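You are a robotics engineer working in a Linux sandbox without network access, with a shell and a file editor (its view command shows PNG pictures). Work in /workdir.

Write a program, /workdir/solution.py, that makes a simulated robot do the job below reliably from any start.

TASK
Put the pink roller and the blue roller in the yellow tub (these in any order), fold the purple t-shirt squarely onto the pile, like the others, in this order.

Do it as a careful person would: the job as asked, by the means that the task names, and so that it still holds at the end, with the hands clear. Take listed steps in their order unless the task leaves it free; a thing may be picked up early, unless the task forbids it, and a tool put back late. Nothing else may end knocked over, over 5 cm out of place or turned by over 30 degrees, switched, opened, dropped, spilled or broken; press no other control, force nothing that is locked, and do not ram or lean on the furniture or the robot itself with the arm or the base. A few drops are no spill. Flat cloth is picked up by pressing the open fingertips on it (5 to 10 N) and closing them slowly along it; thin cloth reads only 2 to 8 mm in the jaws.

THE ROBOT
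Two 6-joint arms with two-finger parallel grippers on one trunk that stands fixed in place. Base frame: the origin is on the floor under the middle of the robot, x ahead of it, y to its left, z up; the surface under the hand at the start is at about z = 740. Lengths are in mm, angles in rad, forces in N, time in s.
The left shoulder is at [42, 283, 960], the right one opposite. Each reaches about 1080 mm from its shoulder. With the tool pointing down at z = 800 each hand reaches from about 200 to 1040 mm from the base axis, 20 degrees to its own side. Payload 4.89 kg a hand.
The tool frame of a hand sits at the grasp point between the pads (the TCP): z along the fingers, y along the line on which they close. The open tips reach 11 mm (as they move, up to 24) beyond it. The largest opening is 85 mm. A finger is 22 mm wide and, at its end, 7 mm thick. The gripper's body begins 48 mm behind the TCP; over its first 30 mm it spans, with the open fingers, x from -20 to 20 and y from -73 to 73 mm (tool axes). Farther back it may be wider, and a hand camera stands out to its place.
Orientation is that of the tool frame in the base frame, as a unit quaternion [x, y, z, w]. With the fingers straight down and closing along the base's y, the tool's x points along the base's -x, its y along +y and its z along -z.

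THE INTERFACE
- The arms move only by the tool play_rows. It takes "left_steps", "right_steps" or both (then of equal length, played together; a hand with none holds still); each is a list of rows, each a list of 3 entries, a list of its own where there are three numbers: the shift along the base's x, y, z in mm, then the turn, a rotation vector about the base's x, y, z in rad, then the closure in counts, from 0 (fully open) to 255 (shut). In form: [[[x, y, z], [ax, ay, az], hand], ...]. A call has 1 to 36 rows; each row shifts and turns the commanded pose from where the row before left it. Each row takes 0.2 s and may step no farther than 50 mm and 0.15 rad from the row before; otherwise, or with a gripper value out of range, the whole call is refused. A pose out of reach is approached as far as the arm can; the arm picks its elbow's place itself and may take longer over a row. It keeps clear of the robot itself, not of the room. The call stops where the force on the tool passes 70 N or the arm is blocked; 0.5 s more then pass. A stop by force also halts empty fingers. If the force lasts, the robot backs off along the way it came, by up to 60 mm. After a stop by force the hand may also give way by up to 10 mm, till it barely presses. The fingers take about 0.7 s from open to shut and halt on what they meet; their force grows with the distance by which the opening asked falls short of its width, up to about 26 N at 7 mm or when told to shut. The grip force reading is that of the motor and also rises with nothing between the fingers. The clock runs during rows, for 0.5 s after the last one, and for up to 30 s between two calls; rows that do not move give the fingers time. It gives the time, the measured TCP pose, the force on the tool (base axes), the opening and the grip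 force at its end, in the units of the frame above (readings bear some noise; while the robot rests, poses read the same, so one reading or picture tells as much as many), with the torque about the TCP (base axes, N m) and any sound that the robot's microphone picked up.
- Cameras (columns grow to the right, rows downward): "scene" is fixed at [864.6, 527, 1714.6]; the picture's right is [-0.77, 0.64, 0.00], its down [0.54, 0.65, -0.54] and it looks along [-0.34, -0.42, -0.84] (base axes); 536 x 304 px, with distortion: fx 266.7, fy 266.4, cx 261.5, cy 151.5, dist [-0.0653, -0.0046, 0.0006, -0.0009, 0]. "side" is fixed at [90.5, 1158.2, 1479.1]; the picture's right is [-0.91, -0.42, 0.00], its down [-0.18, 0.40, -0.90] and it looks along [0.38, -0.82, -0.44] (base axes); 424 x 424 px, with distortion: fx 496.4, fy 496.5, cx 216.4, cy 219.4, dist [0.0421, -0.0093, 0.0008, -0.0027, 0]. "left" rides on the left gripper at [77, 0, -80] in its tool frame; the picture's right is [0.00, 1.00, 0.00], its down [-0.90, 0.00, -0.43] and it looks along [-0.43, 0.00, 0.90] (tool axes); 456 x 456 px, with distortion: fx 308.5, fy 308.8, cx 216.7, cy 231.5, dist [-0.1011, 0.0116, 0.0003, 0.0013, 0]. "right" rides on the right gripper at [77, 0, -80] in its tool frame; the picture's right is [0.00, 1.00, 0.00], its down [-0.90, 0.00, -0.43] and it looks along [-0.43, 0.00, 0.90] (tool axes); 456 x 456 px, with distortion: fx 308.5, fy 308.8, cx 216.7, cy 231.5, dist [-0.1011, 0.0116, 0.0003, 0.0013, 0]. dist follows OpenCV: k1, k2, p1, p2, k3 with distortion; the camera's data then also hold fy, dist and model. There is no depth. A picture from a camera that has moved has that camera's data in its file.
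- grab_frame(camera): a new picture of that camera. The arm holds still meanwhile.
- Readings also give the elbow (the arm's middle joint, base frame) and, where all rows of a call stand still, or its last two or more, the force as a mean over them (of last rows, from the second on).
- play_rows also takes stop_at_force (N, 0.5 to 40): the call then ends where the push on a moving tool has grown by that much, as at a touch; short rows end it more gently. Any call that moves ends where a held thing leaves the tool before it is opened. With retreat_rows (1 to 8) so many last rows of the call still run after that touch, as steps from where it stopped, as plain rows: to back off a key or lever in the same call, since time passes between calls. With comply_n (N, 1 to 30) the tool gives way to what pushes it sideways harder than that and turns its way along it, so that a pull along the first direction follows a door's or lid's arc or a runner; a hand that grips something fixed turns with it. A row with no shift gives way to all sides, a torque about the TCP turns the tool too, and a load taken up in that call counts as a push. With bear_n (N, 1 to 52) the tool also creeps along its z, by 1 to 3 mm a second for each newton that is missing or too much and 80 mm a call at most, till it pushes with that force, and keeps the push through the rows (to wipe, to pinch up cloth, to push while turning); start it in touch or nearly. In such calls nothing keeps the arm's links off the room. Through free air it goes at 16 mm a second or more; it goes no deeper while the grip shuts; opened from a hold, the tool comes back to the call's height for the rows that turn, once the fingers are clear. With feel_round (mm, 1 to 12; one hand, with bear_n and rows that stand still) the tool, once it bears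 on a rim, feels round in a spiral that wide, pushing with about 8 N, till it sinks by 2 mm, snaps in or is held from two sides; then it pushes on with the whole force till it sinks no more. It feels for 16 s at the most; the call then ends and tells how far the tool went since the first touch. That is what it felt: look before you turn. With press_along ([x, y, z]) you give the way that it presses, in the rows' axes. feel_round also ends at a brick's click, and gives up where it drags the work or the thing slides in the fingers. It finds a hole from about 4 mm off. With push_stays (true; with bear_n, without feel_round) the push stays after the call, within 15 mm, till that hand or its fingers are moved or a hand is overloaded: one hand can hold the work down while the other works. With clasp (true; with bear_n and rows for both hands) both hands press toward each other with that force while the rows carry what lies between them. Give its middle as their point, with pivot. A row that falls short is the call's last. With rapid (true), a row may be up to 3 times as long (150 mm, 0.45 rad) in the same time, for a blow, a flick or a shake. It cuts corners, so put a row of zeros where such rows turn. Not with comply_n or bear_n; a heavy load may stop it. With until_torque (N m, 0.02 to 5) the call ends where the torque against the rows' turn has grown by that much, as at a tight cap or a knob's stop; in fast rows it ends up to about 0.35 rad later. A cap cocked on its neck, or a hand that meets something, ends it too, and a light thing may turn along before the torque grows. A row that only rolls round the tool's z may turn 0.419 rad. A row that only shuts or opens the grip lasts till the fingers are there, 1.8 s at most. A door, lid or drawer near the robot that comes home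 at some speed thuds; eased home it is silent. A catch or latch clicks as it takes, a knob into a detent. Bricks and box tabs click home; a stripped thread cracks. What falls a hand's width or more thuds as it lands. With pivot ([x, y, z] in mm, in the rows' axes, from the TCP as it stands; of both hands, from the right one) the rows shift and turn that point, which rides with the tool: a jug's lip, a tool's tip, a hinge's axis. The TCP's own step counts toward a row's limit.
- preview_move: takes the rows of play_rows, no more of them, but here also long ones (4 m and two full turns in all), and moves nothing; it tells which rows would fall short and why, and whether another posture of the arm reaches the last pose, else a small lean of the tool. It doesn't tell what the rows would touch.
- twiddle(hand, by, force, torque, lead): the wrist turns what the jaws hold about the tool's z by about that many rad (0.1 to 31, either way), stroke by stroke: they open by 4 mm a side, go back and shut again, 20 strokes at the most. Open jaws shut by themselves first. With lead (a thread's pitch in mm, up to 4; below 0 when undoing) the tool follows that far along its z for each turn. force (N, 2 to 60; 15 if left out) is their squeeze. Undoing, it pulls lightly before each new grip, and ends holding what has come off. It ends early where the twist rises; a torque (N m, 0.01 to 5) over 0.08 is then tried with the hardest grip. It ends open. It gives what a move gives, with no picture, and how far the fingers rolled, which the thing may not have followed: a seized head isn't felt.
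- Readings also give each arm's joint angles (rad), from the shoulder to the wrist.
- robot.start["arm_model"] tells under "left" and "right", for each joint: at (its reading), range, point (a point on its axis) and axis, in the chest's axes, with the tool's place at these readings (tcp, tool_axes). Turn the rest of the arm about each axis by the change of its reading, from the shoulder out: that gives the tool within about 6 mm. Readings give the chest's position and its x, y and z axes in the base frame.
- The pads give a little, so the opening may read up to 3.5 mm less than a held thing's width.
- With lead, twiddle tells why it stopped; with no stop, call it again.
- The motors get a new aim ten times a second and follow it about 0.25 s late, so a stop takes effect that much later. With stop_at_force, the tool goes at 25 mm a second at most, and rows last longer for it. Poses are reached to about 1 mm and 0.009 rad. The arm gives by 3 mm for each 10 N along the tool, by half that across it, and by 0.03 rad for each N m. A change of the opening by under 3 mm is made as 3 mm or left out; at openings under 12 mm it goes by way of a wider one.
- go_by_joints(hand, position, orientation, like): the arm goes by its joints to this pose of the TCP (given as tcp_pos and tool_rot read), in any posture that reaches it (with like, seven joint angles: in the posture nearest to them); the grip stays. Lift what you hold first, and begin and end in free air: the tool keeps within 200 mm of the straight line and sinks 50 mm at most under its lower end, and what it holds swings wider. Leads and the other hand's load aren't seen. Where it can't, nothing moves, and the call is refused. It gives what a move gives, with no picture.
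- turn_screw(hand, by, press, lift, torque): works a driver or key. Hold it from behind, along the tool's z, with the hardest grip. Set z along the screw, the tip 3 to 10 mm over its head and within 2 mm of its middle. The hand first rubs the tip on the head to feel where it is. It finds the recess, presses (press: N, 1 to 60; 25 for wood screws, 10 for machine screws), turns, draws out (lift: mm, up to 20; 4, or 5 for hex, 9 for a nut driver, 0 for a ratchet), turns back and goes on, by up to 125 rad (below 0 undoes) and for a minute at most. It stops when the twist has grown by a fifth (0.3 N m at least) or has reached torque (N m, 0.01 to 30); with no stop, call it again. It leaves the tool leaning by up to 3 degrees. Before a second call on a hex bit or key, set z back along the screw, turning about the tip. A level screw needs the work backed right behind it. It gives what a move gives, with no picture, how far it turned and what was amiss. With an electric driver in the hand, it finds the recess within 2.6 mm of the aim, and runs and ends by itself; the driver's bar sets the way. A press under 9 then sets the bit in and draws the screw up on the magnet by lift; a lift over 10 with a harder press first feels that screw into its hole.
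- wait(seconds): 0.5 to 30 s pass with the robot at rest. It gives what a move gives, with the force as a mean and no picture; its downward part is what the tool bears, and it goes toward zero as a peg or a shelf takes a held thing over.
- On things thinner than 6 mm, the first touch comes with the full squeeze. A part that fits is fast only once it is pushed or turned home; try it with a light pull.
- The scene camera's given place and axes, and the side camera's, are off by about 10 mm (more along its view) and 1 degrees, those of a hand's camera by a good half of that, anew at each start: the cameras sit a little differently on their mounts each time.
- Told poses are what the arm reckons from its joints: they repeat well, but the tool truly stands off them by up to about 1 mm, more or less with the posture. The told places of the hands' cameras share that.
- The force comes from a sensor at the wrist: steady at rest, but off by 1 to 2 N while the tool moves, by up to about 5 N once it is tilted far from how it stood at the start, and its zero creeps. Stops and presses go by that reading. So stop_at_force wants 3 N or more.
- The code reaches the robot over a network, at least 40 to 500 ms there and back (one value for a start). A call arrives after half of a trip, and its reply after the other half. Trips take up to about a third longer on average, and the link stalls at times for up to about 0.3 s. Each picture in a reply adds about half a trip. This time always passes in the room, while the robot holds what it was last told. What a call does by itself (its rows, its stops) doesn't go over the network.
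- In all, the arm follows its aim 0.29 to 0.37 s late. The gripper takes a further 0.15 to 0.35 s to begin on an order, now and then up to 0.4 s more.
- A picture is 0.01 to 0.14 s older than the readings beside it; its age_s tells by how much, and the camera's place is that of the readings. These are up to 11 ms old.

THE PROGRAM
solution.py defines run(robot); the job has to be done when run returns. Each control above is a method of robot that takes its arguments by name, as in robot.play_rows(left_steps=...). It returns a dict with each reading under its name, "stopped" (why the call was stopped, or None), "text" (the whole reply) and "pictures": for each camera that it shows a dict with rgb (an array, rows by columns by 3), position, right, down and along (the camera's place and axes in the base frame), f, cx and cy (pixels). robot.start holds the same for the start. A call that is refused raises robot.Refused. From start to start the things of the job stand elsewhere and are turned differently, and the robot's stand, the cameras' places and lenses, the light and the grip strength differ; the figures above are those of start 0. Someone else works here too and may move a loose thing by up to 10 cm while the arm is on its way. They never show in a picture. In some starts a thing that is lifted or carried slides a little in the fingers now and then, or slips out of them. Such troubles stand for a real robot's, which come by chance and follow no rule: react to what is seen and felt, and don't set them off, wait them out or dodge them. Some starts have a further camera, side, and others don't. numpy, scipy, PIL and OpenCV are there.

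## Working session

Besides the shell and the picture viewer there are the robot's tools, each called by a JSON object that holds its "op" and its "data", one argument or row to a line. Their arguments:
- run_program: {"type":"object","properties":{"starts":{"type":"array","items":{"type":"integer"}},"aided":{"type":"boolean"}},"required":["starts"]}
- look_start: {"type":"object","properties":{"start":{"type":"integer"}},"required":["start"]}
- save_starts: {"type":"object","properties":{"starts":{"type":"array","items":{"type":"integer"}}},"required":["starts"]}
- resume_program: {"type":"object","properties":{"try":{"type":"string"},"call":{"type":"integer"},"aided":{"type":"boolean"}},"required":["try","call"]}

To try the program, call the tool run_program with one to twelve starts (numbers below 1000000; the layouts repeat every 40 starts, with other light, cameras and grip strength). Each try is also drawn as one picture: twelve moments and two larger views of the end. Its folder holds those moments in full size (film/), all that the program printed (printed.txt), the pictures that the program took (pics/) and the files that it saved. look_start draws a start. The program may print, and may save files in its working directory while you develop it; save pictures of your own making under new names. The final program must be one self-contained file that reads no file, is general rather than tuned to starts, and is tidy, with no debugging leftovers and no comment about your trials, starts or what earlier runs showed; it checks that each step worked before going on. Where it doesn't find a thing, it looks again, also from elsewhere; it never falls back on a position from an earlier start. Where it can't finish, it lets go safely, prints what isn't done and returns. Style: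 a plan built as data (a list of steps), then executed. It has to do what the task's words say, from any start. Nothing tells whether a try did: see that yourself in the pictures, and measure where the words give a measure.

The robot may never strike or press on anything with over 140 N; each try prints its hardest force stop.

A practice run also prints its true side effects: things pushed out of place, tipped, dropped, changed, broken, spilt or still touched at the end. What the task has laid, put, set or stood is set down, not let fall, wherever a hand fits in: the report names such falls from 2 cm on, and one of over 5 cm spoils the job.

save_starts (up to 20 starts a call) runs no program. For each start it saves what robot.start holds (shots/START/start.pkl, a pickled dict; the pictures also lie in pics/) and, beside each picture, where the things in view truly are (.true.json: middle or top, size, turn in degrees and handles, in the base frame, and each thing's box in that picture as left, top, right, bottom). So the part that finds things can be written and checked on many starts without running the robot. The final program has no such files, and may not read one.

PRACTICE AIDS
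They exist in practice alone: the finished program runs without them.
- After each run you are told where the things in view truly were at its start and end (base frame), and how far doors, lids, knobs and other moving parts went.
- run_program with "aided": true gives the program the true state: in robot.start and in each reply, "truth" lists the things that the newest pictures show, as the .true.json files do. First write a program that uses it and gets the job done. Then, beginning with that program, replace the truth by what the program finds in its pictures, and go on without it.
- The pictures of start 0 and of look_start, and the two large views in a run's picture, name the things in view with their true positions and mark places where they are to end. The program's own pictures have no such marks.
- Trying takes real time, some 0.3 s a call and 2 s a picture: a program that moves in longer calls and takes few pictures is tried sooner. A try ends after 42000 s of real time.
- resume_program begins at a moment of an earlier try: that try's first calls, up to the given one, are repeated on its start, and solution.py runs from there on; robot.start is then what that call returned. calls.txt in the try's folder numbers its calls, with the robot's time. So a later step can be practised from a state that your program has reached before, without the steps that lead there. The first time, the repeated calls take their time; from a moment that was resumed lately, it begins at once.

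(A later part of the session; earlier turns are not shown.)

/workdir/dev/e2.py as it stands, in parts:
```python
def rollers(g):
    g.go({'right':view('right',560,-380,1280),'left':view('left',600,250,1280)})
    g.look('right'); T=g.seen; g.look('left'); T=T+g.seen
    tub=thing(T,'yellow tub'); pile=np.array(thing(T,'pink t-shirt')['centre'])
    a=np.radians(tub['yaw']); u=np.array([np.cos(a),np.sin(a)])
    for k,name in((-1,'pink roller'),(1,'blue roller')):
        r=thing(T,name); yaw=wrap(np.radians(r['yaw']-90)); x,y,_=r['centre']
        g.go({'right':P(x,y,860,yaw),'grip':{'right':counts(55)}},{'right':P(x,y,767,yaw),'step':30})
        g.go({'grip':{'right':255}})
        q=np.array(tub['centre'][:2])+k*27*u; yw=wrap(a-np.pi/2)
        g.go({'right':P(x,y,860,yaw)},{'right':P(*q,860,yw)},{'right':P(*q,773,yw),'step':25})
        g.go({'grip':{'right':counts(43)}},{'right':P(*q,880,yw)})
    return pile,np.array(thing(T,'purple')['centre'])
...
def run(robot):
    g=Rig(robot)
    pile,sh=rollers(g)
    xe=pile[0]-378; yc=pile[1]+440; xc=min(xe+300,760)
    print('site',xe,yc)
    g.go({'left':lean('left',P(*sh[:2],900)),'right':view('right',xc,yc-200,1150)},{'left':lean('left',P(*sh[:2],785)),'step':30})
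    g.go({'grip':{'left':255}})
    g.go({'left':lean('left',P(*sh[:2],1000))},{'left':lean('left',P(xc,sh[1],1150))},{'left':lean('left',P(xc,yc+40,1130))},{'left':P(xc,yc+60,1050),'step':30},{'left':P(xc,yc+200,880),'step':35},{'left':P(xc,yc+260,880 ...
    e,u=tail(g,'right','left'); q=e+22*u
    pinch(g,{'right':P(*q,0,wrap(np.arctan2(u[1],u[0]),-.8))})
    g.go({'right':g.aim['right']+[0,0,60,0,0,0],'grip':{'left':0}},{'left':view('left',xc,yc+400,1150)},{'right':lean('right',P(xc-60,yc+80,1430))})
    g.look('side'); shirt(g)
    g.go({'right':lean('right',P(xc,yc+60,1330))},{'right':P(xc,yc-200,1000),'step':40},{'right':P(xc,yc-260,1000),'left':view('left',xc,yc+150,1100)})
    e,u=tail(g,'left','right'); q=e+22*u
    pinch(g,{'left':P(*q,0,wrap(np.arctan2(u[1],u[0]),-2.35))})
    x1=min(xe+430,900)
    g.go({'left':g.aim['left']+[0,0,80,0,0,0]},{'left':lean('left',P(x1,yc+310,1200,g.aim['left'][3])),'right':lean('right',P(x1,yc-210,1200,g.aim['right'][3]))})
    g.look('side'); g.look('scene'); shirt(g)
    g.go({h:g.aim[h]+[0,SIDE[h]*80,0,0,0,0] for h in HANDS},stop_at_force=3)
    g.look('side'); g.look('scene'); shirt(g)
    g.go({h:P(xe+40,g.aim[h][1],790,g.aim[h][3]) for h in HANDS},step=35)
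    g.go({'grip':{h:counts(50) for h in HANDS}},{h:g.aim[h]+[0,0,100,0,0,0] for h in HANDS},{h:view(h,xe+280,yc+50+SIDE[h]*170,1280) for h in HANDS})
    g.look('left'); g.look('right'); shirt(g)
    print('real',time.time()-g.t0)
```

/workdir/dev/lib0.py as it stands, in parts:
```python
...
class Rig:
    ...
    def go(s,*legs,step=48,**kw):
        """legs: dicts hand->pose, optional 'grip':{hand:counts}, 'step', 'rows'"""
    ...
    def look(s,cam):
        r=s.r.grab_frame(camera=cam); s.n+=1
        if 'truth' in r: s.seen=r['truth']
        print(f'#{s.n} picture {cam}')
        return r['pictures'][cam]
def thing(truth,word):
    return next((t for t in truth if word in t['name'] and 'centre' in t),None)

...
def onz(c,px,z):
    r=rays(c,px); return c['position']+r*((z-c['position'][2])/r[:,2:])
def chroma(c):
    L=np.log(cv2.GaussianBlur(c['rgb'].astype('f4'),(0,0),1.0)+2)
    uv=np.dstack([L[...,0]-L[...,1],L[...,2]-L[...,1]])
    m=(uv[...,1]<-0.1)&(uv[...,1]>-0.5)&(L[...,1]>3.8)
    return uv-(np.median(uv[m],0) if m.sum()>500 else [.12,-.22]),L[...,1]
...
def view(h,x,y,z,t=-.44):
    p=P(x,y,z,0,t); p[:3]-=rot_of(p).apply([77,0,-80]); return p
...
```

{"op": "run_program", "data": {
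  "starts": [0,3,17,9],
  "aided": true
}}

```text
start 0: the program crashed; ended at 2 s after 3 calls; force stops 0; side effects: none; picture: runs/006_start0/film.png
truly, at the start (base frame, mm): pink roller middle [541.0, -128.0, 756.0], turned 36.0 degrees; roller tub top [494.0, -425.0, 744.0], turned -94.0 degrees; blue roller middle [603.0, -268.0, 756.0], turned -167.0 degrees; purple pyjama t-shirt middle [746.0, 463.0, 770.0], its own corners (two of the hem, then the upper outer ends) [[837.0, 398.0, 746.0], [680.0, 378.0, 746.0], [723.0, 406.0, 759.0], [823.0, 492.0, 745.0]], the middle of its top edge [671.0, 484.0, 745.0], 22% lying open; yellow tub middle [494.0, -425.0, 765.0], turned -94.0 degrees; white laundry basket middle [746.0, 444.0, 770.0], turned -2.0 degrees
truly, at the end (base frame, mm): pink roller middle [541.0, -128.0, 756.0], turned 36.0 degrees; roller tub top [494.0, -425.0, 744.0], turned -94.0 degrees; blue roller middle [603.0, -268.0, 756.0], turned -167.0 degrees; purple pyjama t-shirt middle [746.0, 463.0, 770.0], its own corners (two of the hem, then the upper outer ends) [[837.0, 398.0, 746.0], [680.0, 378.0, 746.0], [723.0, 406.0, 759.0], [823.0, 492.0, 745.0]], the middle of its top edge [671.0, 484.0, 745.0], 22% lying open; yellow tub middle [494.0, -425.0, 765.0], turned -94.0 degrees
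#1 t=1.8 rows=5 real=1 l:[ 636.4  249.9 1175. ] F[-0.3  2.5 -1.3] o=85.1 r:[ 595.2 -380.7 1174.4] F[-0.6 -1.  -1.8] o=85.1  
#2 picture right
#3 picture left
Traceback (most recent call last):
  File "solution.py", line 131, in run
    pile,sh=rollers(g)
            ~~~~~~~^^^
  File "solution.py", line 112, in rollers
    tub=thing(T,'yellow tub'); pile=np.array(thing(T,'pink t-shirt')['centre'])
                                             ~~~~~~~~~~~~~~~~~~~~~~~^^^^^^^^^^
TypeError: 'NoneType' object is not subscriptable

start 3: the program crashed; ended at 3 s after 3 calls; force stops 0; side effects: none; picture: runs/006_start3/film.png
truly, at the start (base frame, mm): pink roller middle [458.0, -119.0, 756.0], turned -16.0 degrees; roller tub top [417.0, -435.0, 744.0], turned -129.0 degrees; blue roller middle [539.0, -253.0, 756.0], turned 13.0 degrees; purple pyjama t-shirt middle [688.0, 423.0, 770.0], its own corners (two of the hem, then the upper outer ends) [[790.0, 379.0, 746.0], [641.0, 326.0, 746.0], [676.0, 362.0, 759.0], [757.0, 467.0, 745.0]], the middle of its top edge [609.0, 428.0, 745.0], 22% lying open; white laundry basket middle [691.0, 404.0, 770.0], turned 10.0 degrees; folded pink t-shirt middle [678.0, -481.0, 771.0], turned -89.0 degrees; folded green t-shirt middle [686.0, -476.0, 750.0], turned -91.0 degrees; yellow tub middle [417.0, -435.0, 765.0], turned -129.0 degrees; white globe bulb middle [618.0, 664.0, 777.0], turned 90.0 degrees; white globe bulb middle [698.0, 664.0, 777.0], turned 90.0 degrees; white globe bulb middle [538.0, 664.0, 777.0], turned 90.0 degrees
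truly, at the end (base frame, mm): pink roller middle [458.0, -119.0, 756.0], turned -16.0 degrees; roller tub top [417.0, -435.0, 744.0], turned -129.0 degrees; blue roller middle [539.0, -253.0, 756.0], turned 13.0 degrees; purple pyjama t-shirt middle [688.0, 423.0, 770.0], its own corners (two of the hem, then the upper outer ends) [[790.0, 379.0, 746.0], [641.0, 326.0, 746.0], [676.0, 362.0, 759.0], [757.0, 467.0, 745.0]], the middle of its top edge [609.0, 428.0, 745.0], 22% lying open; folded pink t-shirt middle [678.0, -481.0, 771.0], turned -89.0 degrees; folded green t-shirt middle [686.0, -476.0, 750.0], turned -91.0 degrees
#1 t=2.3 rows=4 real=1 l:[ 634.5  250.6 1174.8] F[-0.8 -0.5  0.3] o=85.1 r:[ 595.  -379.7 1175.7] F[ 0.3 -0.2  0.9] o=85.1  
#2 picture right
#3 picture left
Traceback (most recent call last):
  File "solution.py", line 131, in run
    pile,sh=rollers(g)
            ~~~~~~~^^^
  File "solution.py", line 113, in rollers
    a=np.radians(tub['yaw']); u=np.array([np.cos(a),np.sin(a)])
                 ~~~^^^^^^^
TypeError: 'NoneType' object is not subscriptable

start 17: the program crashed; ended at 3 s after 3 calls; force stops 0; side effects: none; picture: runs/006_start17/film.png
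truly, at the start (base frame, mm): pink roller middle [452.0, -235.0, 756.0], turned 172.0 degrees; roller tub top [353.0, -483.0, 744.0], turned -94.0 degrees; blue roller middle [366.0, -293.0, 756.0], turned -27.0 degrees; purple pyjama t-shirt middle [573.0, 316.0, 770.0], its own corners (two of the hem, then the upper outer ends) [[678.0, 277.0, 746.0], [531.0, 217.0, 746.0], [565.0, 255.0, 759.0], [640.0, 364.0, 745.0]], the middle of its top edge [495.0, 317.0, 745.0], 22% lying open; white laundry basket middle [578.0, 298.0, 770.0], turned 13.0 degrees; yellow tub middle [353.0, -483.0, 765.0], turned -94.0 degrees; folded pink t-shirt middle [578.0, -581.0, 771.0], turned -89.0 degrees; folded green t-shirt middle [586.0, -576.0, 750.0], turned -91.0 degrees
truly, at the end (base frame, mm): pink roller middle [452.0, -235.0, 756.0], turned 172.0 degrees; roller tub top [353.0, -483.0, 744.0], turned -94.0 degrees; blue roller middle [366.0, -293.0, 756.0], turned -27.0 degrees; purple pyjama t-shirt middle [573.0, 316.0, 770.0], its own corners (two of the hem, then the upper outer ends) [[678.0, 277.0, 746.0], [531.0, 217.0, 746.0], [565.0, 255.0, 759.0], [640.0, 364.0, 745.0]], the middle of its top edge [495.0, 317.0, 745.0], 22% lying open; white laundry basket middle [578.0, 298.0, 770.0], turned 13.0 degrees; folded pink t-shirt middle [578.0, -581.0, 771.0], turned -89.0 degrees
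#1 t=2.6 rows=5 real=1 l:[ 607.5  237.9 1162.8] F[ 0.9 -0.4  1.2] o=85.2 r:[ 587.5 -367.4 1161.2] F[0.1 0.4 0.3] o=85.2  stopped in row 5 (left hand): the arm was blocked; the commanded pose is now the measured one
    ['the left wrist leant on something, up to 66 N', 'hardest press of base, trunk or arm so far: 64 N', 'stops so far: 1', 'stopped in row 5 (left hand): the arm was blocked; the commanded pose is now the measured one']
#2 picture right
#3 picture left
Traceback (most recent call last):
  File "solution.py", line 131, in run
    pile,sh=rollers(g)
            ~~~~~~~^^^
  File "solution.py", line 113, in rollers
    a=np.radians(tub['yaw']); u=np.array([np.cos(a),np.sin(a)])
                 ~~~^^^^^^^
TypeError: 'NoneType' object is not subscriptable

start 9: the program crashed; ended at 2 s after 3 calls; force stops 0; side effects: none; picture: runs/006_start9/film.png
truly, at the start (base frame, mm): pink roller middle [604.0, -128.0, 756.0], turned 29.0 degrees; roller tub top [523.0, -425.0, 744.0], turned -82.0 degrees; blue roller middle [594.0, -214.0, 756.0], turned -171.0 degrees; purple pyjama t-shirt middle [806.0, 440.0, 770.0], its own corners (two of the hem, then the upper outer ends) [[902.0, 382.0, 746.0], [747.0, 350.0, 746.0], [787.0, 381.0, 759.0], [881.0, 475.0, 745.0]], the middle of its top edge [730.0, 455.0, 745.0], 22% lying open; yellow tub middle [523.0, -425.0, 765.0], turned -82.0 degrees; folded pink t-shirt middle [778.0, -481.0, 771.0], turned -89.0 degrees; white laundry basket middle [807.0, 421.0, 770.0], turned 2.0 degrees; folded green t-shirt middle [786.0, -476.0, 750.0], turned -91.0 degrees
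truly, at the end (base frame, mm): pink roller middle [604.0, -128.0, 756.0], turned 29.0 degrees; roller tub top [523.0, -425.0, 744.0], turned -82.0 degrees; blue roller middle [594.0, -214.0, 756.0], turned -171.0 degrees; purple pyjama t-shirt middle [806.0, 440.0, 770.0], its own corners (two of the hem, then the upper outer ends) [[902.0, 382.0, 746.0], [747.0, 350.0, 746.0], [787.0, 381.0, 759.0], [881.0, 475.0, 745.0]], the middle of its top edge [730.0, 455.0, 745.0], 22% lying open; yellow tub middle [523.0, -425.0, 765.0], turned -82.0 degrees
#1 t=1.5 rows=4 real=1 l:[ 635.4  250.5 1174.4] F[-0.7  0.7  0.1] o=85.1 r:[ 594.6 -380.  1175.1] F[-0.4 -0.8 -0.6] o=85.1  
#2 picture right
#3 picture left
Traceback (most recent call last):
  File "solution.py", line 131, in run
    pile,sh=rollers(g)
            ~~~~~~~^^^
  File "solution.py", line 112, in rollers
    tub=thing(T,'yellow tub'); pile=np.array(thing(T,'pink t-shirt')['centre'])
                                             ~~~~~~~~~~~~~~~~~~~~~~~^^^^^^^^^^
TypeError: 'NoneType' object is not subscriptable
```

```bash
cd /workdir; for d in $(ls -d runs/* | tail -4); do echo $d; tail -n 3 $d/printed.txt | cut -c1-300; done; cat $(ls -d runs/* | tail -4|head -1)/printed.txt | cut -c1-300
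```

```text
runs/006_start0
    tub=thing(T,'yellow tub'); pile=np.array(thing(T,'pink t-shirt')['centre'])
                                             ~~~~~~~~~~~~~~~~~~~~~~~^^^^^^^^^^
TypeError: 'NoneType' object is not subscriptable
runs/006_start17
    a=np.radians(tub['yaw']); u=np.array([np.cos(a),np.sin(a)])
                 ~~~^^^^^^^
TypeError: 'NoneType' object is not subscriptable
runs/006_start3
    a=np.radians(tub['yaw']); u=np.array([np.cos(a),np.sin(a)])
                 ~~~^^^^^^^
TypeError: 'NoneType' object is not subscriptable
runs/006_start9
    tub=thing(T,'yellow tub'); pile=np.array(thing(T,'pink t-shirt')['centre'])
                                             ~~~~~~~~~~~~~~~~~~~~~~~^^^^^^^^^^
TypeError: 'NoneType' object is not subscriptable
#1 t=1.8 rows=5 real=1 l:[ 636.4  249.9 1175. ] F[-0.3  2.5 -1.3] o=85.1 r:[ 595.2 -380.7 1174.4] F[-0.6 -1.  -1.8] o=85.1  
#2 picture right
#3 picture left
Traceback (most recent call last):
  File "solution.py", line 131, in run
    pile,sh=rollers(g)
            ~~~~~~~^^^
  File "solution.py", line 112, in rollers
    tub=thing(T,'yellow tub'); pile=np.array(thing(T,'pink t-shirt')['centre'])
                                             ~~~~~~~~~~~~~~~~~~~~~~~^^^^^^^^^^
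TypeError: 'NoneType' object is not subscriptable
```

View /workdir/v/a.png

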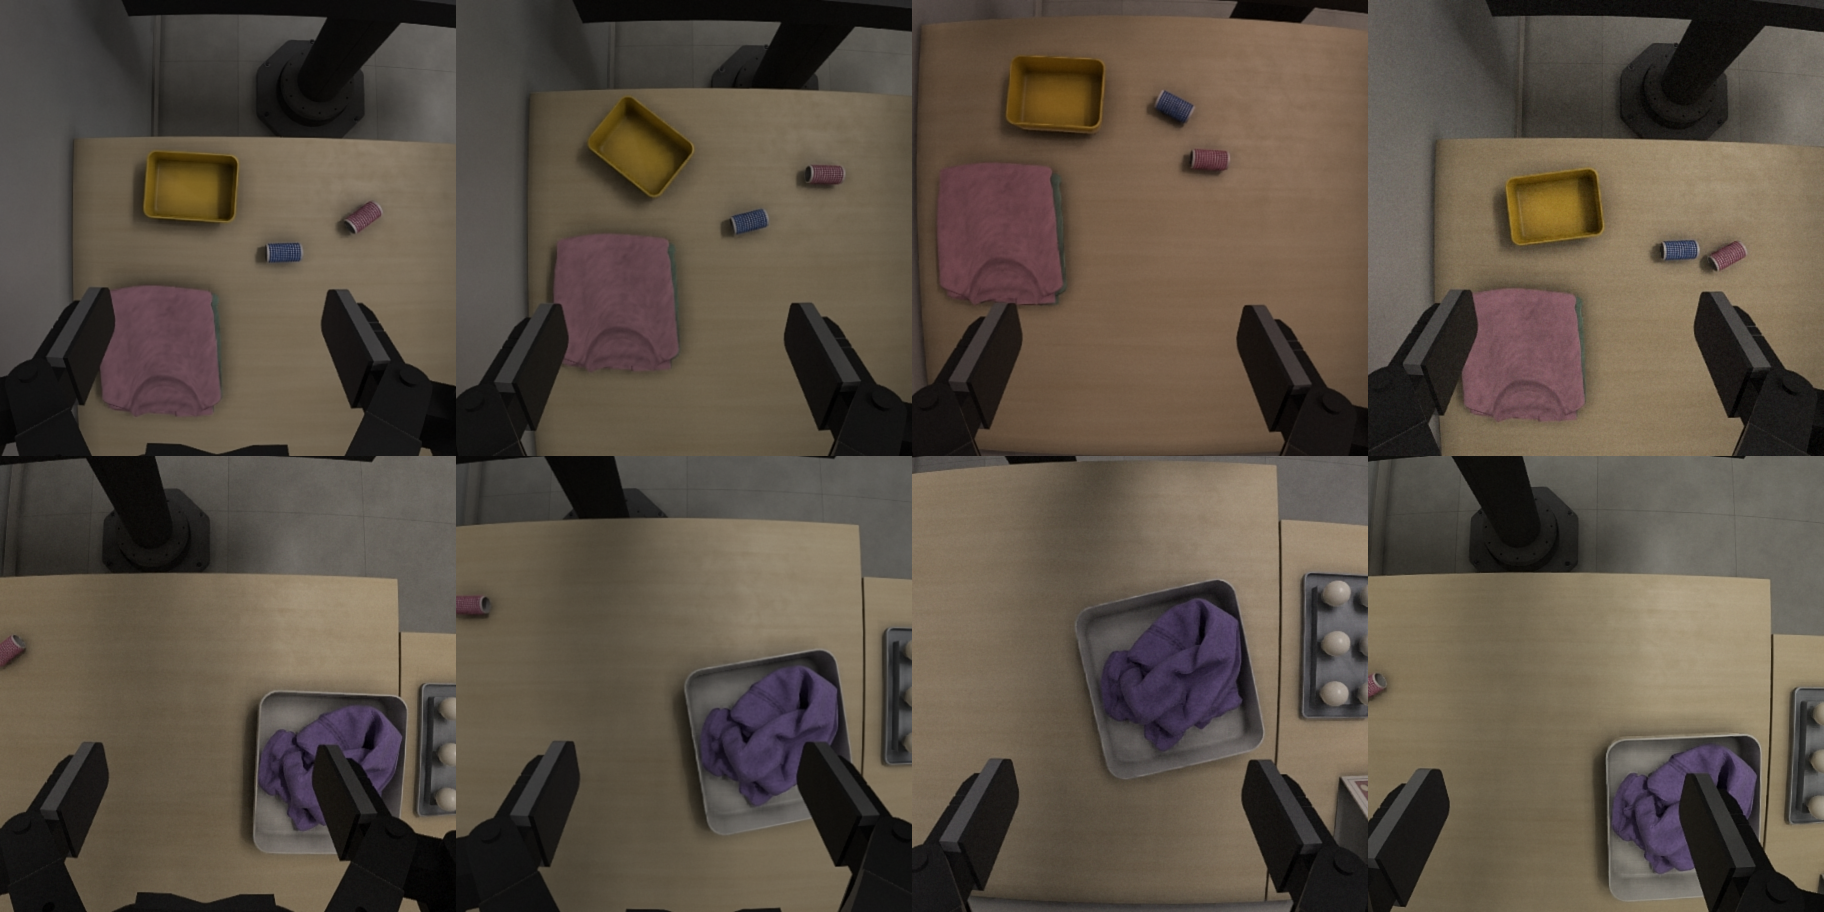

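```bash
cd /workdir; cat >> dev/lib0.py <<'E'
def find_pile(c):
    uv,L=chroma(c); m=(np.hypot(uv[...,0]-.22,uv[...,1]-.31)<.14)&(L>2.6)
    lab,n=ndi.label(ndi.binary_opening(m,iterations=1)); m=lab==1+np.argmax(np.bincount(lab.ravel())[1:])
    Q=onz(c,np.argwhere(m)[:,::-1],776)[:,:2]; r=cv2.minAreaRect(Q.astype('f4')); print('pile',r); return np.array(r[0])
E
python3 - <<'E'
s=open('dev/e2.py').read()
s=s.replace("""    g.go({'right':view('right',560,-380,1280),'left':view('left',600,250,1280)})
    g.look('right'); T=g.seen; g.look('left'); T=T+g.seen
    tub=thing(T,'yellow tub'); pile=np.array(thing(T,'pink t-shirt')['centre'])
""","""    T=g.seen
    g.go({'right':view('right',500,-450,1230,-.25),'left':view('left',500,250,1230,-.25)})
    pile=find_pile(g.look('right')); g.look('left')
    tub=next(t for t in T if t['name']=='roller tub'); tub['centre']=tub['top']
""")
s=s.replace("x1=min(xe+430,900)","x1=min(xe+430,900)")
open('dev/e2.py','w').write(s)
E
cat dev/lib0.py dev/e2.py > solution.py
```

```text
(no output)
```

{"op": "run_program", "data": {
  "starts": [0,3,17,9],
  "aided": true
}}

```text
start 0: the program ran to its end; ended at 93 s after 33 calls; force stops 0; side effects: none; picture: runs/007_start0/film.png
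truly, at the start (base frame, mm): pink roller middle [541.0, -128.0, 756.0], turned 36.0 degrees; roller tub top [494.0, -425.0, 744.0], turned -94.0 degrees; blue roller middle [603.0, -268.0, 756.0], turned -167.0 degrees; purple pyjama t-shirt middle [746.0, 463.0, 770.0], its own corners (two of the hem, then the upper outer ends) [[837.0, 398.0, 746.0], [680.0, 378.0, 746.0], [723.0, 406.0, 759.0], [823.0, 492.0, 745.0]], the middle of its top edge [671.0, 484.0, 745.0], 22% lying open; yellow tub middle [494.0, -425.0, 765.0], turned -94.0 degrees; white laundry basket middle [746.0, 444.0, 770.0], turned -2.0 degrees
truly, at the end (base frame, mm): pink roller middle [496.0, -396.0, 761.0], turned 86.0 degrees; roller tub top [494.0, -426.0, 744.0], turned -93.0 degrees; blue roller middle [491.0, -458.0, 761.0], turned -94.0 degrees; purple pyjama t-shirt middle [699.0, -312.0, 761.0], its own corners (two of the hem, then the upper outer ends) [[749.0, -372.0, 786.0], [938.0, -344.0, 745.0], [811.0, -225.0, 741.0], [421.0, -342.0, 746.0]], the middle of its top edge [688.0, -327.0, 743.0], 32% lying open
.6 rows=18 real=43 r:[722.1  71.3 764.9] F[-0.1  0.9  3.6] o=39.5  
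#17 t=51.0 rows=8 real=105 r:[721.5  70.8 766.6] F[-0.3  1.1  2.6] o=5.9  
#18 t=55.7 rows=20 real=44 l:[ 721.8  359.1 1044.3] F[ 0.4  1.9 -2.4] o=85.1 r:[ 625.3   38.1 1429.7] F[-1.4  1.8 -0.3] o=5.6  
#19 picture side
   TRUTH [[647.0, 62.0, 1079.0], [653.0, 25.0, 901.0], [640.0, 103.0, 931.0], [630.0, 46.0, 1405.0]] neck [607.0, 17.0, 1171.0] open 0.11
#20 t=61.5 rows=20 real=42 l:[722.3 110.  995.2] F[-0.7  1.7 -2.1] o=85.1 r:[ 685.4 -301.3  999.7] F[ 0.5  1.6 -0.4] o=5.6  
#21 picture left
tail [714.4  17.3] [-0.3 -1. ]
   TRUTH [[672.0, -109.0, 774.0], [734.0, -53.0, 742.0], [714.0, 18.0, 742.0], [678.0, -304.0, 974.0]] neck [665.0, -202.0, 753.0] open 0.24
#22 t=66.3 rows=20 real=32 l:[709.3  -2.7 765.3] F[-0.7  0.7  3.9] o=40.0  
#23 t=74.7 rows=8 real=82 l:[709.5  -2.8 767.4] F[ 0.6 -0.2  3.4] o=5.6  
#24 t=78.0 rows=12 real=29 l:[ 815.9  270.7 1199.9] F[ 0.4 -0.4 -0.9] o=0.0 r:[ 815.7 -251.1 1200. ] F[ 0.3  0.3 -0.6] o=5.6  stopped in row 12 (left hand): the held thing left the tool; the commanded pose is now the measured one
    ['stopped in row 12 (left hand): the held thing left the tool; the commanded pose is now the measured one']
#25 picture side
#26 picture scene
   TRUTH [[891.0, -434.0, 889.0], [954.0, -414.0, 741.0], [777.0, -298.0, 741.0], [811.0, -254.0, 1173.0]] neck [809.0, -342.0, 934.0] open 0.14
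#27 t=83.0 rows=2 real=26 l:[ 815.6  349.3 1200.1] F[ 0.1 -0.8 -0.9] o=0.0 r:[ 815.7 -331.6 1199.8] F[-0.5  0.8  0. ] o=5.6 {'stop_at_force': 3} 
#28 picture side
#29 picture scene
   TRUTH [[892.0, -390.0, 836.0], [936.0, -343.0, 741.0], [816.0, -224.0, 741.0], [811.0, -334.0, 1173.0]] neck [816.0, -345.0, 916.0] open 0.13
#30 t=87.4 rows=17 real=26 l:[426.  349.3 790.8] F[-0.1  0.4 -0.6] o=0.0 r:[ 426.1 -331.3  790.4] F[0.3 0.2 0.1] o=5.6  
#31 t=93.0 rows=19 real=11 l:[ 693.9  182.4 1166.9] F[-1.2  1.3 -1.6] o=50.1 r:[ 691.9 -166.7 1164.6] F[-1.  -0.3 -1.9] o=50.4  
    ['left hand out of reach, approached as far as the arm can: row 19 (row 19: joint 3 at its end (1 is at the shoulder); short by 12.0 mm and 0.052 rad)', 'right hand out of reach, approached as far as the arm can: row 19 (row 19: joint 3 at its end (1 is at the shoulder); short by 16.0 mm and 0.017 rad)']
#32 picture left
#33 picture right
   TRUTH [[749.0, -372.0, 786.0], [938.0, -344.0, 745.0], [811.0, -225.0, 741.0], [421.0, -342.0, 746.0]] neck [688.0, -327.0, 743.0] open 0.32
real 595.4859237670898

start 3: the program ran to its end; ended at 81 s after 33 calls; force stops 0; side effects: none; picture: runs/007_start3/film.png
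truly, at the start (base frame, mm): pink roller middle [458.0, -119.0, 756.0], turned -16.0 degrees; roller tub top [417.0, -435.0, 744.0], turned -129.0 degrees; blue roller middle [539.0, -253.0, 756.0], turned 13.0 degrees; purple pyjama t-shirt middle [688.0, 423.0, 770.0], its own corners (two of the hem, then the upper outer ends) [[790.0, 379.0, 746.0], [641.0, 326.0, 746.0], [676.0, 362.0, 759.0], [757.0, 467.0, 745.0]], the middle of its top edge [609.0, 428.0, 745.0], 22% lying open; white laundry basket middle [691.0, 404.0, 770.0], turned 10.0 degrees; folded pink t-shirt middle [678.0, -481.0, 771.0], turned -89.0 degrees; folded green t-shirt middle [686.0, -476.0, 750.0], turned -91.0 degrees; yellow tub middle [417.0, -435.0, 765.0], turned -129.0 degrees; white globe bulb middle [618.0, 664.0, 777.0], turned 90.0 degrees; white globe bulb middle [698.0, 664.0, 777.0], turned 90.0 degrees; white globe bulb middle [538.0, 664.0, 777.0], turned 90.0 degrees
truly, at the end (base frame, mm): pink roller middle [439.0, -413.0, 760.0], turned 51.0 degrees; roller tub top [417.0, -435.0, 744.0], turned -129.0 degrees; blue roller middle [400.0, -454.0, 761.0], turned 51.0 degrees; purple pyjama t-shirt middle [424.0, 3.0, 746.0], its own corners (two of the hem, then the upper outer ends) [[319.0, -296.0, 746.0], [498.0, -49.0, 742.0], [314.0, 292.0, 746.0], [636.0, -120.0, 747.0]], the middle of its top edge [539.0, 140.0, 742.0], 65% lying open
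=43.7  
#15 picture right
tail [699.8 109.4] [-0.5  0.8]
   TRUTH [[698.0, 106.0, 742.0], [578.0, 156.0, 745.0], [600.0, 174.0, 800.0], [628.0, 130.0, 741.0]] neck [491.0, 143.0, 751.0] open 0.17
#16 t=41.5 rows=22 real=55 r:[687.9 126.8 765.2] F[-1.5 -0.5  3.4] o=40.3  
#17 t=45.3 rows=8 real=52 r:[687.9 127.  766.9] F[-0.5  0.4  3.3] o=3.7  
#18 t=50.8 rows=24 real=63 l:[ 636.1  358.8 1045.1] F[-0.8 -0.5  0.3] o=85.1 r:[ 541.6   38.  1430.4] F[ 0.3  0.4 -0.4] o=3.7  
#19 picture side
   TRUTH [[524.0, 38.0, 1401.0], [514.0, 61.0, 1117.0], [583.0, 81.0, 887.0], [532.0, -60.0, 1072.0]] neck [531.0, 22.0, 959.0] open 0.1
#20 t=56.4 rows=20 real=68 l:[636.5 109.6 995.4] F[-0.7 -0.6  0.1] o=85.1 r:[ 601.5 -301.2 1001. ] F[-0.8  0.6  0.3] o=3.7  
#21 picture left
tail [670.3  57.4] [-0.1 -1. ]
   TRUTH [[576.0, -310.0, 980.0], [576.0, -159.0, 749.0], [680.0, 50.0, 747.0], [615.0, -223.0, 741.0]] neck [617.0, -109.0, 742.0] open 0.23
#22 t=60.8 rows=18 real=30 l:[668.   35.6 764.8] F[-0.1 -0.7  3.2] o=40.0  
#23 t=65.2 rows=8 real=35 l:[668.5  35.3 766.1] F[0.  0.3 2.7] o=3.7  
#24 t=68.8 rows=11 real=30 l:[ 730.7  267.3 1200.1] F[-0.1 -1.  -0.2] o=3.7 r:[ 731.6 -251.9 1200.5] F[-0.6  0.8 -0.4] o=3.7  
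#25 picture side
#26 picture scene
   TRUTH [[706.0, -260.0, 1180.0], [715.0, -46.0, 953.0], [734.0, 287.0, 1177.0], [760.0, -119.0, 851.0]] neck [747.0, 136.0, 949.0] open 0.14
#27 t=71.0 rows=2 real=14 l:[ 731.7  290.  1200. ] F[ 0.  -2.2 -0.3] o=3.7 r:[ 731.  -273.9 1200.9] F[ 0.   2.5 -0.6] o=3.7 {'stop_at_force': 3} stopped in row 1 (left hand): the force on the tool changed by as much as was asked; the commanded pose now lies on the row's line, as far along as the tool got
    ["stopped in row 1 (left hand): the force on the tool changed by as much as was asked; the commanded pose now lies on the row's line, as far along as the tool got"]
#28 picture side
#29 picture scene
   TRUTH [[705.0, -282.0, 1180.0], [720.0, -44.0, 983.0], [734.0, 310.0, 1176.0], [769.0, -118.0, 875.0]] neck [751.0, 133.0, 972.0] open 0.14
#30 t=75.3 rows=17 real=30 l:[339.9 289.5 790.8] F[ 0.5 -2.4  0.1] o=3.7 r:[ 341.3 -273.7  789.8] F[-0.1  1.6  0.6] o=3.7  
#31 t=81.0 rows=17 real=13 l:[ 615.2  180.8 1175.1] F[-0.4 -0.4  0.1] o=50.7 r:[ 617.1 -160.3 1174.3] F[-0.4 -0.5  0.5] o=50.3  
#32 picture left
#33 picture right
   TRUTH [[319.0, -296.0, 746.0], [498.0, -49.0, 742.0], [314.0, 292.0, 746.0], [636.0, -120.0, 747.0]] neck [539.0, 140.0, 742.0] open 0.65
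real 536.3366739749908

start 17: the program ran to its end; ended at 82 s after 33 calls; force stops 0; side effects: none; picture: runs/007_start17/film.png
truly, at the start (base frame, mm): pink roller middle [452.0, -235.0, 756.0], turned 172.0 degrees; roller tub top [353.0, -483.0, 744.0], turned -94.0 degrees; blue roller middle [366.0, -293.0, 756.0], turned -27.0 degrees; purple pyjama t-shirt middle [573.0, 316.0, 770.0], its own corners (two of the hem, then the upper outer ends) [[678.0, 277.0, 746.0], [531.0, 217.0, 746.0], [565.0, 255.0, 759.0], [640.0, 364.0, 745.0]], the middle of its top edge [495.0, 317.0, 745.0], 22% lying open; white laundry basket middle [578.0, 298.0, 770.0], turned 13.0 degrees; yellow tub middle [353.0, -483.0, 765.0], turned -94.0 degrees; folded pink t-shirt middle [578.0, -581.0, 771.0], turned -89.0 degrees; folded green t-shirt middle [586.0, -576.0, 750.0], turned -91.0 degrees
truly, at the end (base frame, mm): pink roller middle [355.0, -454.0, 761.0], turned 86.0 degrees; roller tub top [353.0, -483.0, 744.0], turned -94.0 degrees; blue roller middle [351.0, -512.0, 761.0], turned -94.0 degrees; purple pyjama t-shirt middle [281.0, -1.0, 755.0], its own corners (two of the hem, then the upper outer ends) [[279.0, -270.0, 744.0], [247.0, -196.0, 741.0], [360.0, 115.0, 741.0], [428.0, -50.0, 745.0]], the middle of its top edge [274.0, 182.0, 756.0], 34% lying open
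6.0, 51.0, 755.0] open 0.16
#16 t=43.5 rows=22 real=85 r:[592.7  29.6 767.3] F[-3.1 -0.7 12.8] o=30.8  
#17 t=47.0 rows=8 real=47 r:[593.4  29.2 768.4] F[-2.8  0.2 10. ] o=4.4  
#18 t=52.4 rows=23 real=54 l:[ 534.2  257.4 1045.4] F[0.7 0.3 1.1] o=85.2 r:[ 437.1  -62.7 1429.5] F[ 0.   0.4 -1.1] o=4.0  
#19 picture side
   TRUTH [[412.0, -60.0, 1409.0], [413.0, -99.0, 1307.0], [470.0, -84.0, 987.0], [385.0, -52.0, 1069.0]] neck [495.0, -15.0, 975.0] open 0.09
#20 t=58.0 rows=20 real=44 l:[533.9   7.  995.1] F[0.8 0.2 1.2] o=85.2 r:[ 498.  -401.6  999.4] F[-0.3  0.6 -0.2] o=4.0  
#21 picture left
tail [537.7 -87.2] [-0.4 -0.9]
   TRUTH [[470.0, -401.0, 982.0], [489.0, -419.0, 864.0], [509.0, -222.0, 741.0], [460.0, -262.0, 741.0]] neck [557.0, -144.0, 745.0] open 0.21
#22 t=62.8 rows=20 real=37 l:[ 530.2 -108.4  764.4] F[ 0.5 -0.7  3.3] o=40.0  
#23 t=66.7 rows=8 real=35 l:[ 530.5 -108.3  765.8] F[-1.  -1.4  3. ] o=3.6  
#24 t=69.8 rows=12 real=29 l:[ 627.9  165.3 1201.7] F[  0.7 -10.8  -1. ] o=4.0 r:[ 627.9 -347.8 1200. ] F[-0.9 10.  -0.4] o=4.4  
#25 picture side
#26 picture scene
   TRUTH [[601.0, -346.0, 1182.0], [619.0, -286.0, 1069.0], [608.0, 73.0, 1016.0], [653.0, -91.0, 978.0]] neck [637.0, 134.0, 1152.0] open 0.16
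#27 t=71.2 rows=2 real=11 l:[ 627.4  166.9 1201.7] F[  0.5 -10.9  -0.8] o=4.0 r:[ 627.7 -347.8 1200.4] F[-1.1  8.9  0. ] o=4.0 {'stop_at_force': 3} stopped in row 1 (left hand): the force on the tool changed by as much as was asked; the commanded pose now lies on the row's line, as far along as the tool got
    ["stopped in row 1 (left hand): the force on the tool changed by as much as was asked; the commanded pose now lies on the row's line, as far along as the tool got"]
#28 picture side
#29 picture scene
   TRUTH [[600.0, -346.0, 1182.0], [620.0, -283.0, 1070.0], [606.0, 75.0, 1015.0], [658.0, -93.0, 982.0]] neck [635.0, 135.0, 1154.0] open 0.16
#30 t=75.3 rows=17 real=35 l:[263.  166.9 814.9] F[  1.5 -11.8   0.5] o=4.0 r:[ 284.8 -348.   838.3] F[-1.3 10.3  0. ] o=4.0  
    ["right hand out of reach, approached as far as the arm can: row 16 (row 16: the arm would meet the robot's body; short by 33.0 mm and 0.0 rad)"]
#31 t=82.0 rows=19 real=20 l:[ 537.5   80.8 1197.7] F[ 1.  -0.1  1.2] o=50.0 r:[ 560.2 -266.1 1223.2] F[0.1 0.4 0. ] o=49.6  
#32 picture left
#33 picture right
   TRUTH [[279.0, -270.0, 744.0], [247.0, -196.0, 741.0], [360.0, 115.0, 741.0], [428.0, -50.0, 745.0]] neck [274.0, 182.0, 756.0] open 0.34
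real 566.6883211135864

start 9: the program ran to its end; ended at 93 s after 33 calls; force stops 0; side effects: none; picture: runs/007_start9/film.png
truly, at the start (base frame, mm): pink roller middle [604.0, -128.0, 756.0], turned 29.0 degrees; roller tub top [523.0, -425.0, 744.0], turned -82.0 degrees; blue roller middle [594.0, -214.0, 756.0], turned -171.0 degrees; purple pyjama t-shirt middle [806.0, 440.0, 770.0], its own corners (two of the hem, then the upper outer ends) [[902.0, 382.0, 746.0], [747.0, 350.0, 746.0], [787.0, 381.0, 759.0], [881.0, 475.0, 745.0]], the middle of its top edge [730.0, 455.0, 745.0], 22% lying open; yellow tub middle [523.0, -425.0, 765.0], turned -82.0 degrees; folded pink t-shirt middle [778.0, -481.0, 771.0], turned -89.0 degrees; white laundry basket middle [807.0, 421.0, 770.0], turned 2.0 degrees; folded green t-shirt middle [786.0, -476.0, 750.0], turned -91.0 degrees
truly, at the end (base frame, mm): pink roller middle [519.0, -398.0, 761.0], turned -82.0 degrees; roller tub top [523.0, -425.0, 744.0], turned -82.0 degrees; blue roller middle [527.0, -453.0, 761.0], turned -82.0 degrees; purple pyjama t-shirt middle [709.0, -319.0, 763.0], its own corners (two of the hem, then the upper outer ends) [[784.0, -354.0, 772.0], [837.0, -302.0, 742.0], [847.0, -206.0, 741.0], [429.0, -347.0, 741.0]], the middle of its top edge [701.0, -327.0, 751.0], 31% lying open
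.6 rows=20 real=66 r:[749.3  70.  765. ] F[-0.7 -0.6  3.5] o=40.6  
#17 t=52.9 rows=8 real=115 r:[749.4  70.6 766.8] F[-1.6 -0.9  4.1] o=6.1  
#18 t=58.4 rows=22 real=58 l:[ 729.5  353.9 1044.7] F[-0.1  0.7 -0.4] o=85.1 r:[ 633.6   34.2 1429.1] F[-0.1  0.4 -1.2] o=3.8  
#19 picture side
   TRUTH [[632.0, 36.0, 1079.0], [684.0, 37.0, 901.0], [604.0, 91.0, 938.0], [632.0, 43.0, 1401.0]] neck [649.0, 29.0, 1167.0] open 0.11
#20 t=64.1 rows=20 real=44 l:[729.4 104.3 995.2] F[-0.5  0.5  0.1] o=85.1 r:[ 693.3 -304.7  998.6] F[-0.1  0.3 -0.8] o=3.5  
#21 picture left
tail [677.9  18.6] [ 0.3 -0.9]
   TRUTH [[665.0, -152.0, 745.0], [751.0, -32.0, 742.0], [702.0, 9.0, 741.0], [678.0, -306.0, 974.0]] neck [701.0, -201.0, 772.0] open 0.24
#22 t=67.9 rows=15 real=28 l:[686.   -2.3 766. ] F[-1.8  0.   4.1] o=40.0  
#23 t=76.2 rows=8 real=75 l:[686.5  -2.4 767.8] F[ 0.8 -0.1  4.3] o=8.0  
#24 t=79.6 rows=12 real=31 l:[ 824.5  264.  1201.1] F[-0.3 -0.7 -0.2] o=0.0 r:[ 823.3 -254.6 1199. ] F[-0.4 -0.1 -1.3] o=3.8  stopped in row 12 (left hand): the held thing left the tool; the commanded pose is now the measured one
    ['stopped in row 12 (left hand): the held thing left the tool; the commanded pose is now the measured one']
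#25 picture side
#26 picture scene
   TRUTH [[869.0, -408.0, 861.0], [849.0, -309.0, 742.0], [833.0, -284.0, 741.0], [812.0, -255.0, 1172.0]] neck [831.0, -310.0, 928.0] open 0.12
#27 t=83.7 rows=2 real=26 l:[ 824.8  343.8 1201.6] F[-0.2 -0.7 -0.5] o=0.0 r:[ 823.4 -334.9 1198.9] F[ 0.   0.2 -1. ] o=3.8 {'stop_at_force': 3} 
#28 picture side
#29 picture scene
   TRUTH [[903.0, -377.0, 835.0], [847.0, -299.0, 742.0], [847.0, -205.0, 741.0], [812.0, -335.0, 1172.0]] neck [836.0, -332.0, 921.0] open 0.13
#30 t=87.9 rows=17 real=31 l:[433.4 344.2 789.7] F[ 0.  -0.1  0.1] o=0.0 r:[ 433.3 -334.7  789.2] F[-0.1 -0.2 -0.9] o=3.8  
#31 t=92.6 rows=14 real=9 l:[ 698.3  180.8 1163.3] F[-0.9  0.6  0.2] o=49.9 r:[ 697.3 -173.5 1161.5] F[-0.8  0.  -0.3] o=50.6  
    ['left hand out of reach, approached as far as the arm can: row 14 (row 14: joint 3 at its end (1 is at the shoulder); short by 17.0 mm and 0.052 rad)', 'right hand out of reach, approached as far as the arm can: row 14 (row 14: joint 3 at its end (1 is at the shoulder); short by 19.0 mm and 0.017 rad)']
#32 picture left
#33 picture right
   TRUTH [[784.0, -354.0, 772.0], [837.0, -302.0, 742.0], [847.0, -206.0, 741.0], [429.0, -347.0, 741.0]] neck [701.0, -327.0, 751.0] open 0.31
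real 661.1711738109589
```

```bash
cd /workdir; for d in $(ls -d runs/* | tail -4); do echo $d; tail -n 3 $d/printed.txt | cut -c1-300; done; cat $(ls -d runs/* | tail -4|head -1)/printed.txt | cut -c1-300
```

```text
runs/007_start0
#33 picture right
   TRUTH [[749.0, -372.0, 786.0], [938.0, -344.0, 745.0], [811.0, -225.0, 741.0], [421.0, -342.0, 746.0]] neck [688.0, -327.0, 743.0] open 0.32
real 595.4859237670898
runs/007_start17
#33 picture right
   TRUTH [[279.0, -270.0, 744.0], [247.0, -196.0, 741.0], [360.0, 115.0, 741.0], [428.0, -50.0, 745.0]] neck [274.0, 182.0, 756.0] open 0.34
real 566.6883211135864
runs/007_start3
#33 picture right
   TRUTH [[319.0, -296.0, 746.0], [498.0, -49.0, 742.0], [314.0, 292.0, 746.0], [636.0, -120.0, 747.0]] neck [539.0, 140.0, 742.0] open 0.65
real 536.3366739749908
runs/007_start9
#33 picture right
   TRUTH [[784.0, -354.0, 772.0], [837.0, -302.0, 742.0], [847.0, -206.0, 741.0], [429.0, -347.0, 741.0]] neck [701.0, -327.0, 751.0] open 0.31
real 661.1711738109589
#1 t=1.9 rows=6 real=1 l:[ 555.2  250.  1133.8] F[ 0.1  1.1 -2.1] o=85.1 r:[ 553.8 -450.2 1133.3] F[-1.1 -0.7 -0.8] o=85.1  
#2 picture right
pile ((764.514892578125, -480.7271423339844), (223.32504272460938, 202.25222778320312), 0.4771230220794678)
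#3 picture left
#4 t=5.5 rows=13 real=2 r:[ 540.6 -127.7  767.4] F[0.1 0.6 0.1] o=55.2  
#5 t=7.5 rows=1 real=1 r:[ 540.6 -127.8  767.6] F[0.2 0.3 0.4] o=32.8  
#6 t=10.8 rows=13 real=3 r:[ 495.7 -398.   772.8] F[-0.1  0.1  0. ] o=32.8  
#7 t=12.8 rows=4 real=1 r:[ 495.9 -398.2  880.5] F[ 0.3 -0.1 -0.3] o=43.7  
#8 t=16.3 rows=14 real=2 r:[ 603.2 -267.7  767.4] F[-0.5 -0.2  0.7] o=55.7  
#9 t=18.5 rows=1 real=2 r:[ 603.2 -267.7  767.6] F[ 0.  -0.1  0.9] o=32.8  
#10 t=22.4 rows=16 real=3 r:[ 491.9 -452.3  773.5] F[-0.3  0.3  0.1] o=32.8  
#11 t=24.1 rows=4 real=1 r:[ 491.9 -451.8  880.1] F[ 0.   0.7 -0.8] o=42.8  
site 386.514892578125 -40.727142333984375
#12 t=27.3 rows=12 real=7 l:[746.3 463.3 785.3] F[-0.2 -0.4  0.4] o=85.1 r:[ 721.7 -240.3 1044.8] F[-0.2 -1.  -2.2] o=42.8  
#13 t=30.7 rows=1 real=44 l:[746.1 463.2 785. ] F[ 0.  -0.2  1.1] o=10.4  
#14 t=38.2 rows=33 real=79 l:[686.3 219.1 879.7] F[ 0.1 -0.4 -1.6] o=10.4 r:[ 722.  -100.6  994.7] F[-0.3 -0.4 -2. ] o=42.8  
#15 picture right
tail [722.8  49.2] [-0.  1.]
   TRUTH [[754.0, 84.0, 742.0], [671.0, 118.0, 760.0], [680.0, 195.0, 788.0], [730.0, 66.0, 741.0]] neck [565.0, 167.0, 753.0] open 0.19
#16 t=42.6 rows=18 real=43 r:[722.1  71.3 764.9] F[-0.1  0.9  3.6] o=39.5  
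#17 t=51.0 rows=8 real=105 r:[721.5  70.8 766.6] F[-0.3  1.1  2.6] o=5.9  
#18 t=55.7 rows=20 real=44 l:[ 721.8  359.1 1044.3] F[ 0.4  1.9 -2.4] o=85.1 r:[ 625.3   38.1 1429.7] F[-1.4  1.8 -0.3] o=5.6  
#19 picture side
   TRUTH [[647.0, 62.0, 1079.0], [653.0, 25.0, 901.0], [640.0, 103.0, 931.0], [630.0, 46.0, 1405.0]] neck [607.0, 17.0, 1171.0] open 0.11
#20 t=61.5 rows=20 real=42 l:[722.3 110.  995.2] F[-0.7  1.7 -2.1] o=85.1 r:[ 685.4 -301.3  999.7] F[ 0.5  1.6 -0.4] o=5.6  
#21 picture left
tail [714.4  17.3] [-0.3 -1. ]
   TRUTH [[672.0, -109.0, 774.0], [734.0, -53.0, 742.0], [714.0, 18.0, 742.0], [678.0, -304.0, 974.0]] neck [665.0, -202.0, 753.0] open 0.24
#22 t=66.3 rows=20 real=32 l:[709.3  -2.7 765.3] F[-0.7  0.7  3.9] o=40.0  
#23 t=74.7 rows=8 real=82 l:[709.5  -2.8 767.4] F[ 0.6 -0.2  3.4] o=5.6  
#24 t=78.0 rows=12 real=29 l:[ 815.9  270.7 1199.9] F[ 0.4 -0.4 -0.9] o=0.0 r:[ 815.7 -251.1 1200. ] F[ 0.3  0.3 -0.6] o=5.6  stopped in row 12 (left hand): the held thing left the tool; the commanded pose is now the measured one
    ['stopped in row 12 (left hand): the held thing left the tool; the commanded pose is now the measured one']
#25 picture side
#26 picture scene
   TRUTH [[891.0, -434.0, 889.0], [954.0, -414.0, 741.0], [777.0, -298.0, 741.0], [811.0, -254.0, 1173.0]] neck [809.0, -342.0, 934.0] open 0.14
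#27 t=83.0 rows=2 real=26 l:[ 815.6  349.3 1200.1] F[ 0.1 -0.8 -0.9] o=0.0 r:[ 815.7 -331.6 1199.8] F[-0.5  0.8  0. ] o=5.6 {'stop_at_force': 3} 
#28 picture side
#29 picture scene
   TRUTH [[892.0, -390.0, 836.0], [936.0, -343.0, 741.0], [816.0, -224.0, 741.0], [811.0, -334.0, 1173.0]] neck [816.0, -345.0, 916.0] open 0.13
#30 t=87.4 rows=17 real=26 l:[426.  349.3 790.8] F[-0.1  0.4 -0.6] o=0.0 r:[ 426.1 -331.3  790.4] F[0.3 0.2 0.1] o=5.6  
#31 t=93.0 rows=19 real=11 l:[ 693.9  182.4 1166.9] F[-1.2  1.3 -1.6] o=50.1 r:[ 691.9 -166.7 1164.6] F[-1.  -0.3 -1.9] o=50.4  
    ['left hand out of reach, approached as far as the arm can: row 19 (row 19: joint 3 at its end (1 is at the shoulder); short by 12.0 mm and 0.052 rad)', 'right hand out of reach, approached as far as the arm can: row 19 (row 19: joint 3 at its end (1 is at the shoulder); short by 16.0 mm and 0.0
#32 picture left
#33 picture right
   TRUTH [[749.0, -372.0, 786.0], [938.0, -344.0, 745.0], [811.0, -225.0, 741.0], [421.0, -342.0, 746.0]] neck [688.0, -327.0, 743.0] open 0.32
real 595.4859237670898
```

```bash
cd /workdir; cat > dev/sheet.py <<'E'
import cv2,numpy as np,glob,sys,os
def sheet(files,out,cols=4,size=456,gain=None):
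    ims=[]
    for f in files:
        im=cv2.imread(f); k=size/max(im.shape[:2]); im=cv2.resize(im,None,fx=k,fy=k,interpolation=cv2.INTER_AREA if k<1 else cv2.INTER_CUBIC)
        im=np.clip(im*(gain or min(2.2,170/np.percentile(im,90))),0,255).astype('uint8')
        t=np.zeros((size,size,3),'uint8'); t[:im.shape[0],:im.shape[1]]=im[:size,:size]
        lab=f.split('/')[1].split('_',1)[1]+' '+os.path.basename(f)[:-4] if f.startswith('runs') else os.path.basename(f)
        cv2.putText(t,lab,(4,14),0,.5,(0,255,255),1); ims.append(t)
    while len(ims)%cols: ims.append(ims[0]*0)
    cv2.imwrite(out,np.vstack([np.hstack(ims[i:i+cols]) for i in range(0,len(ims),cols)]))
if __name__=='__main__':
    fs=[f for a in sys.argv[3:] for f in sorted(glob.glob(a))]
    sheet(fs,'v/a.png',int(sys.argv[1]),int(sys.argv[2]))
E
ls runs/007_start3/pics | grep png | tr '\n' ' '; python3 dev/sheet.py 5 380 'runs/007_start3/pics/0[1-9]*.png' 'runs/007_start0/pics/0[12]*.png'
```

```text
000_left.png 000_right.png 000_scene.png 000_side.png 002_right.png 003_left.png 021_right.png 027_side.png 030_left.png 035_side.png 036_scene.png 038_side.png 039_scene.png 043_left.png 044_right.png 
```

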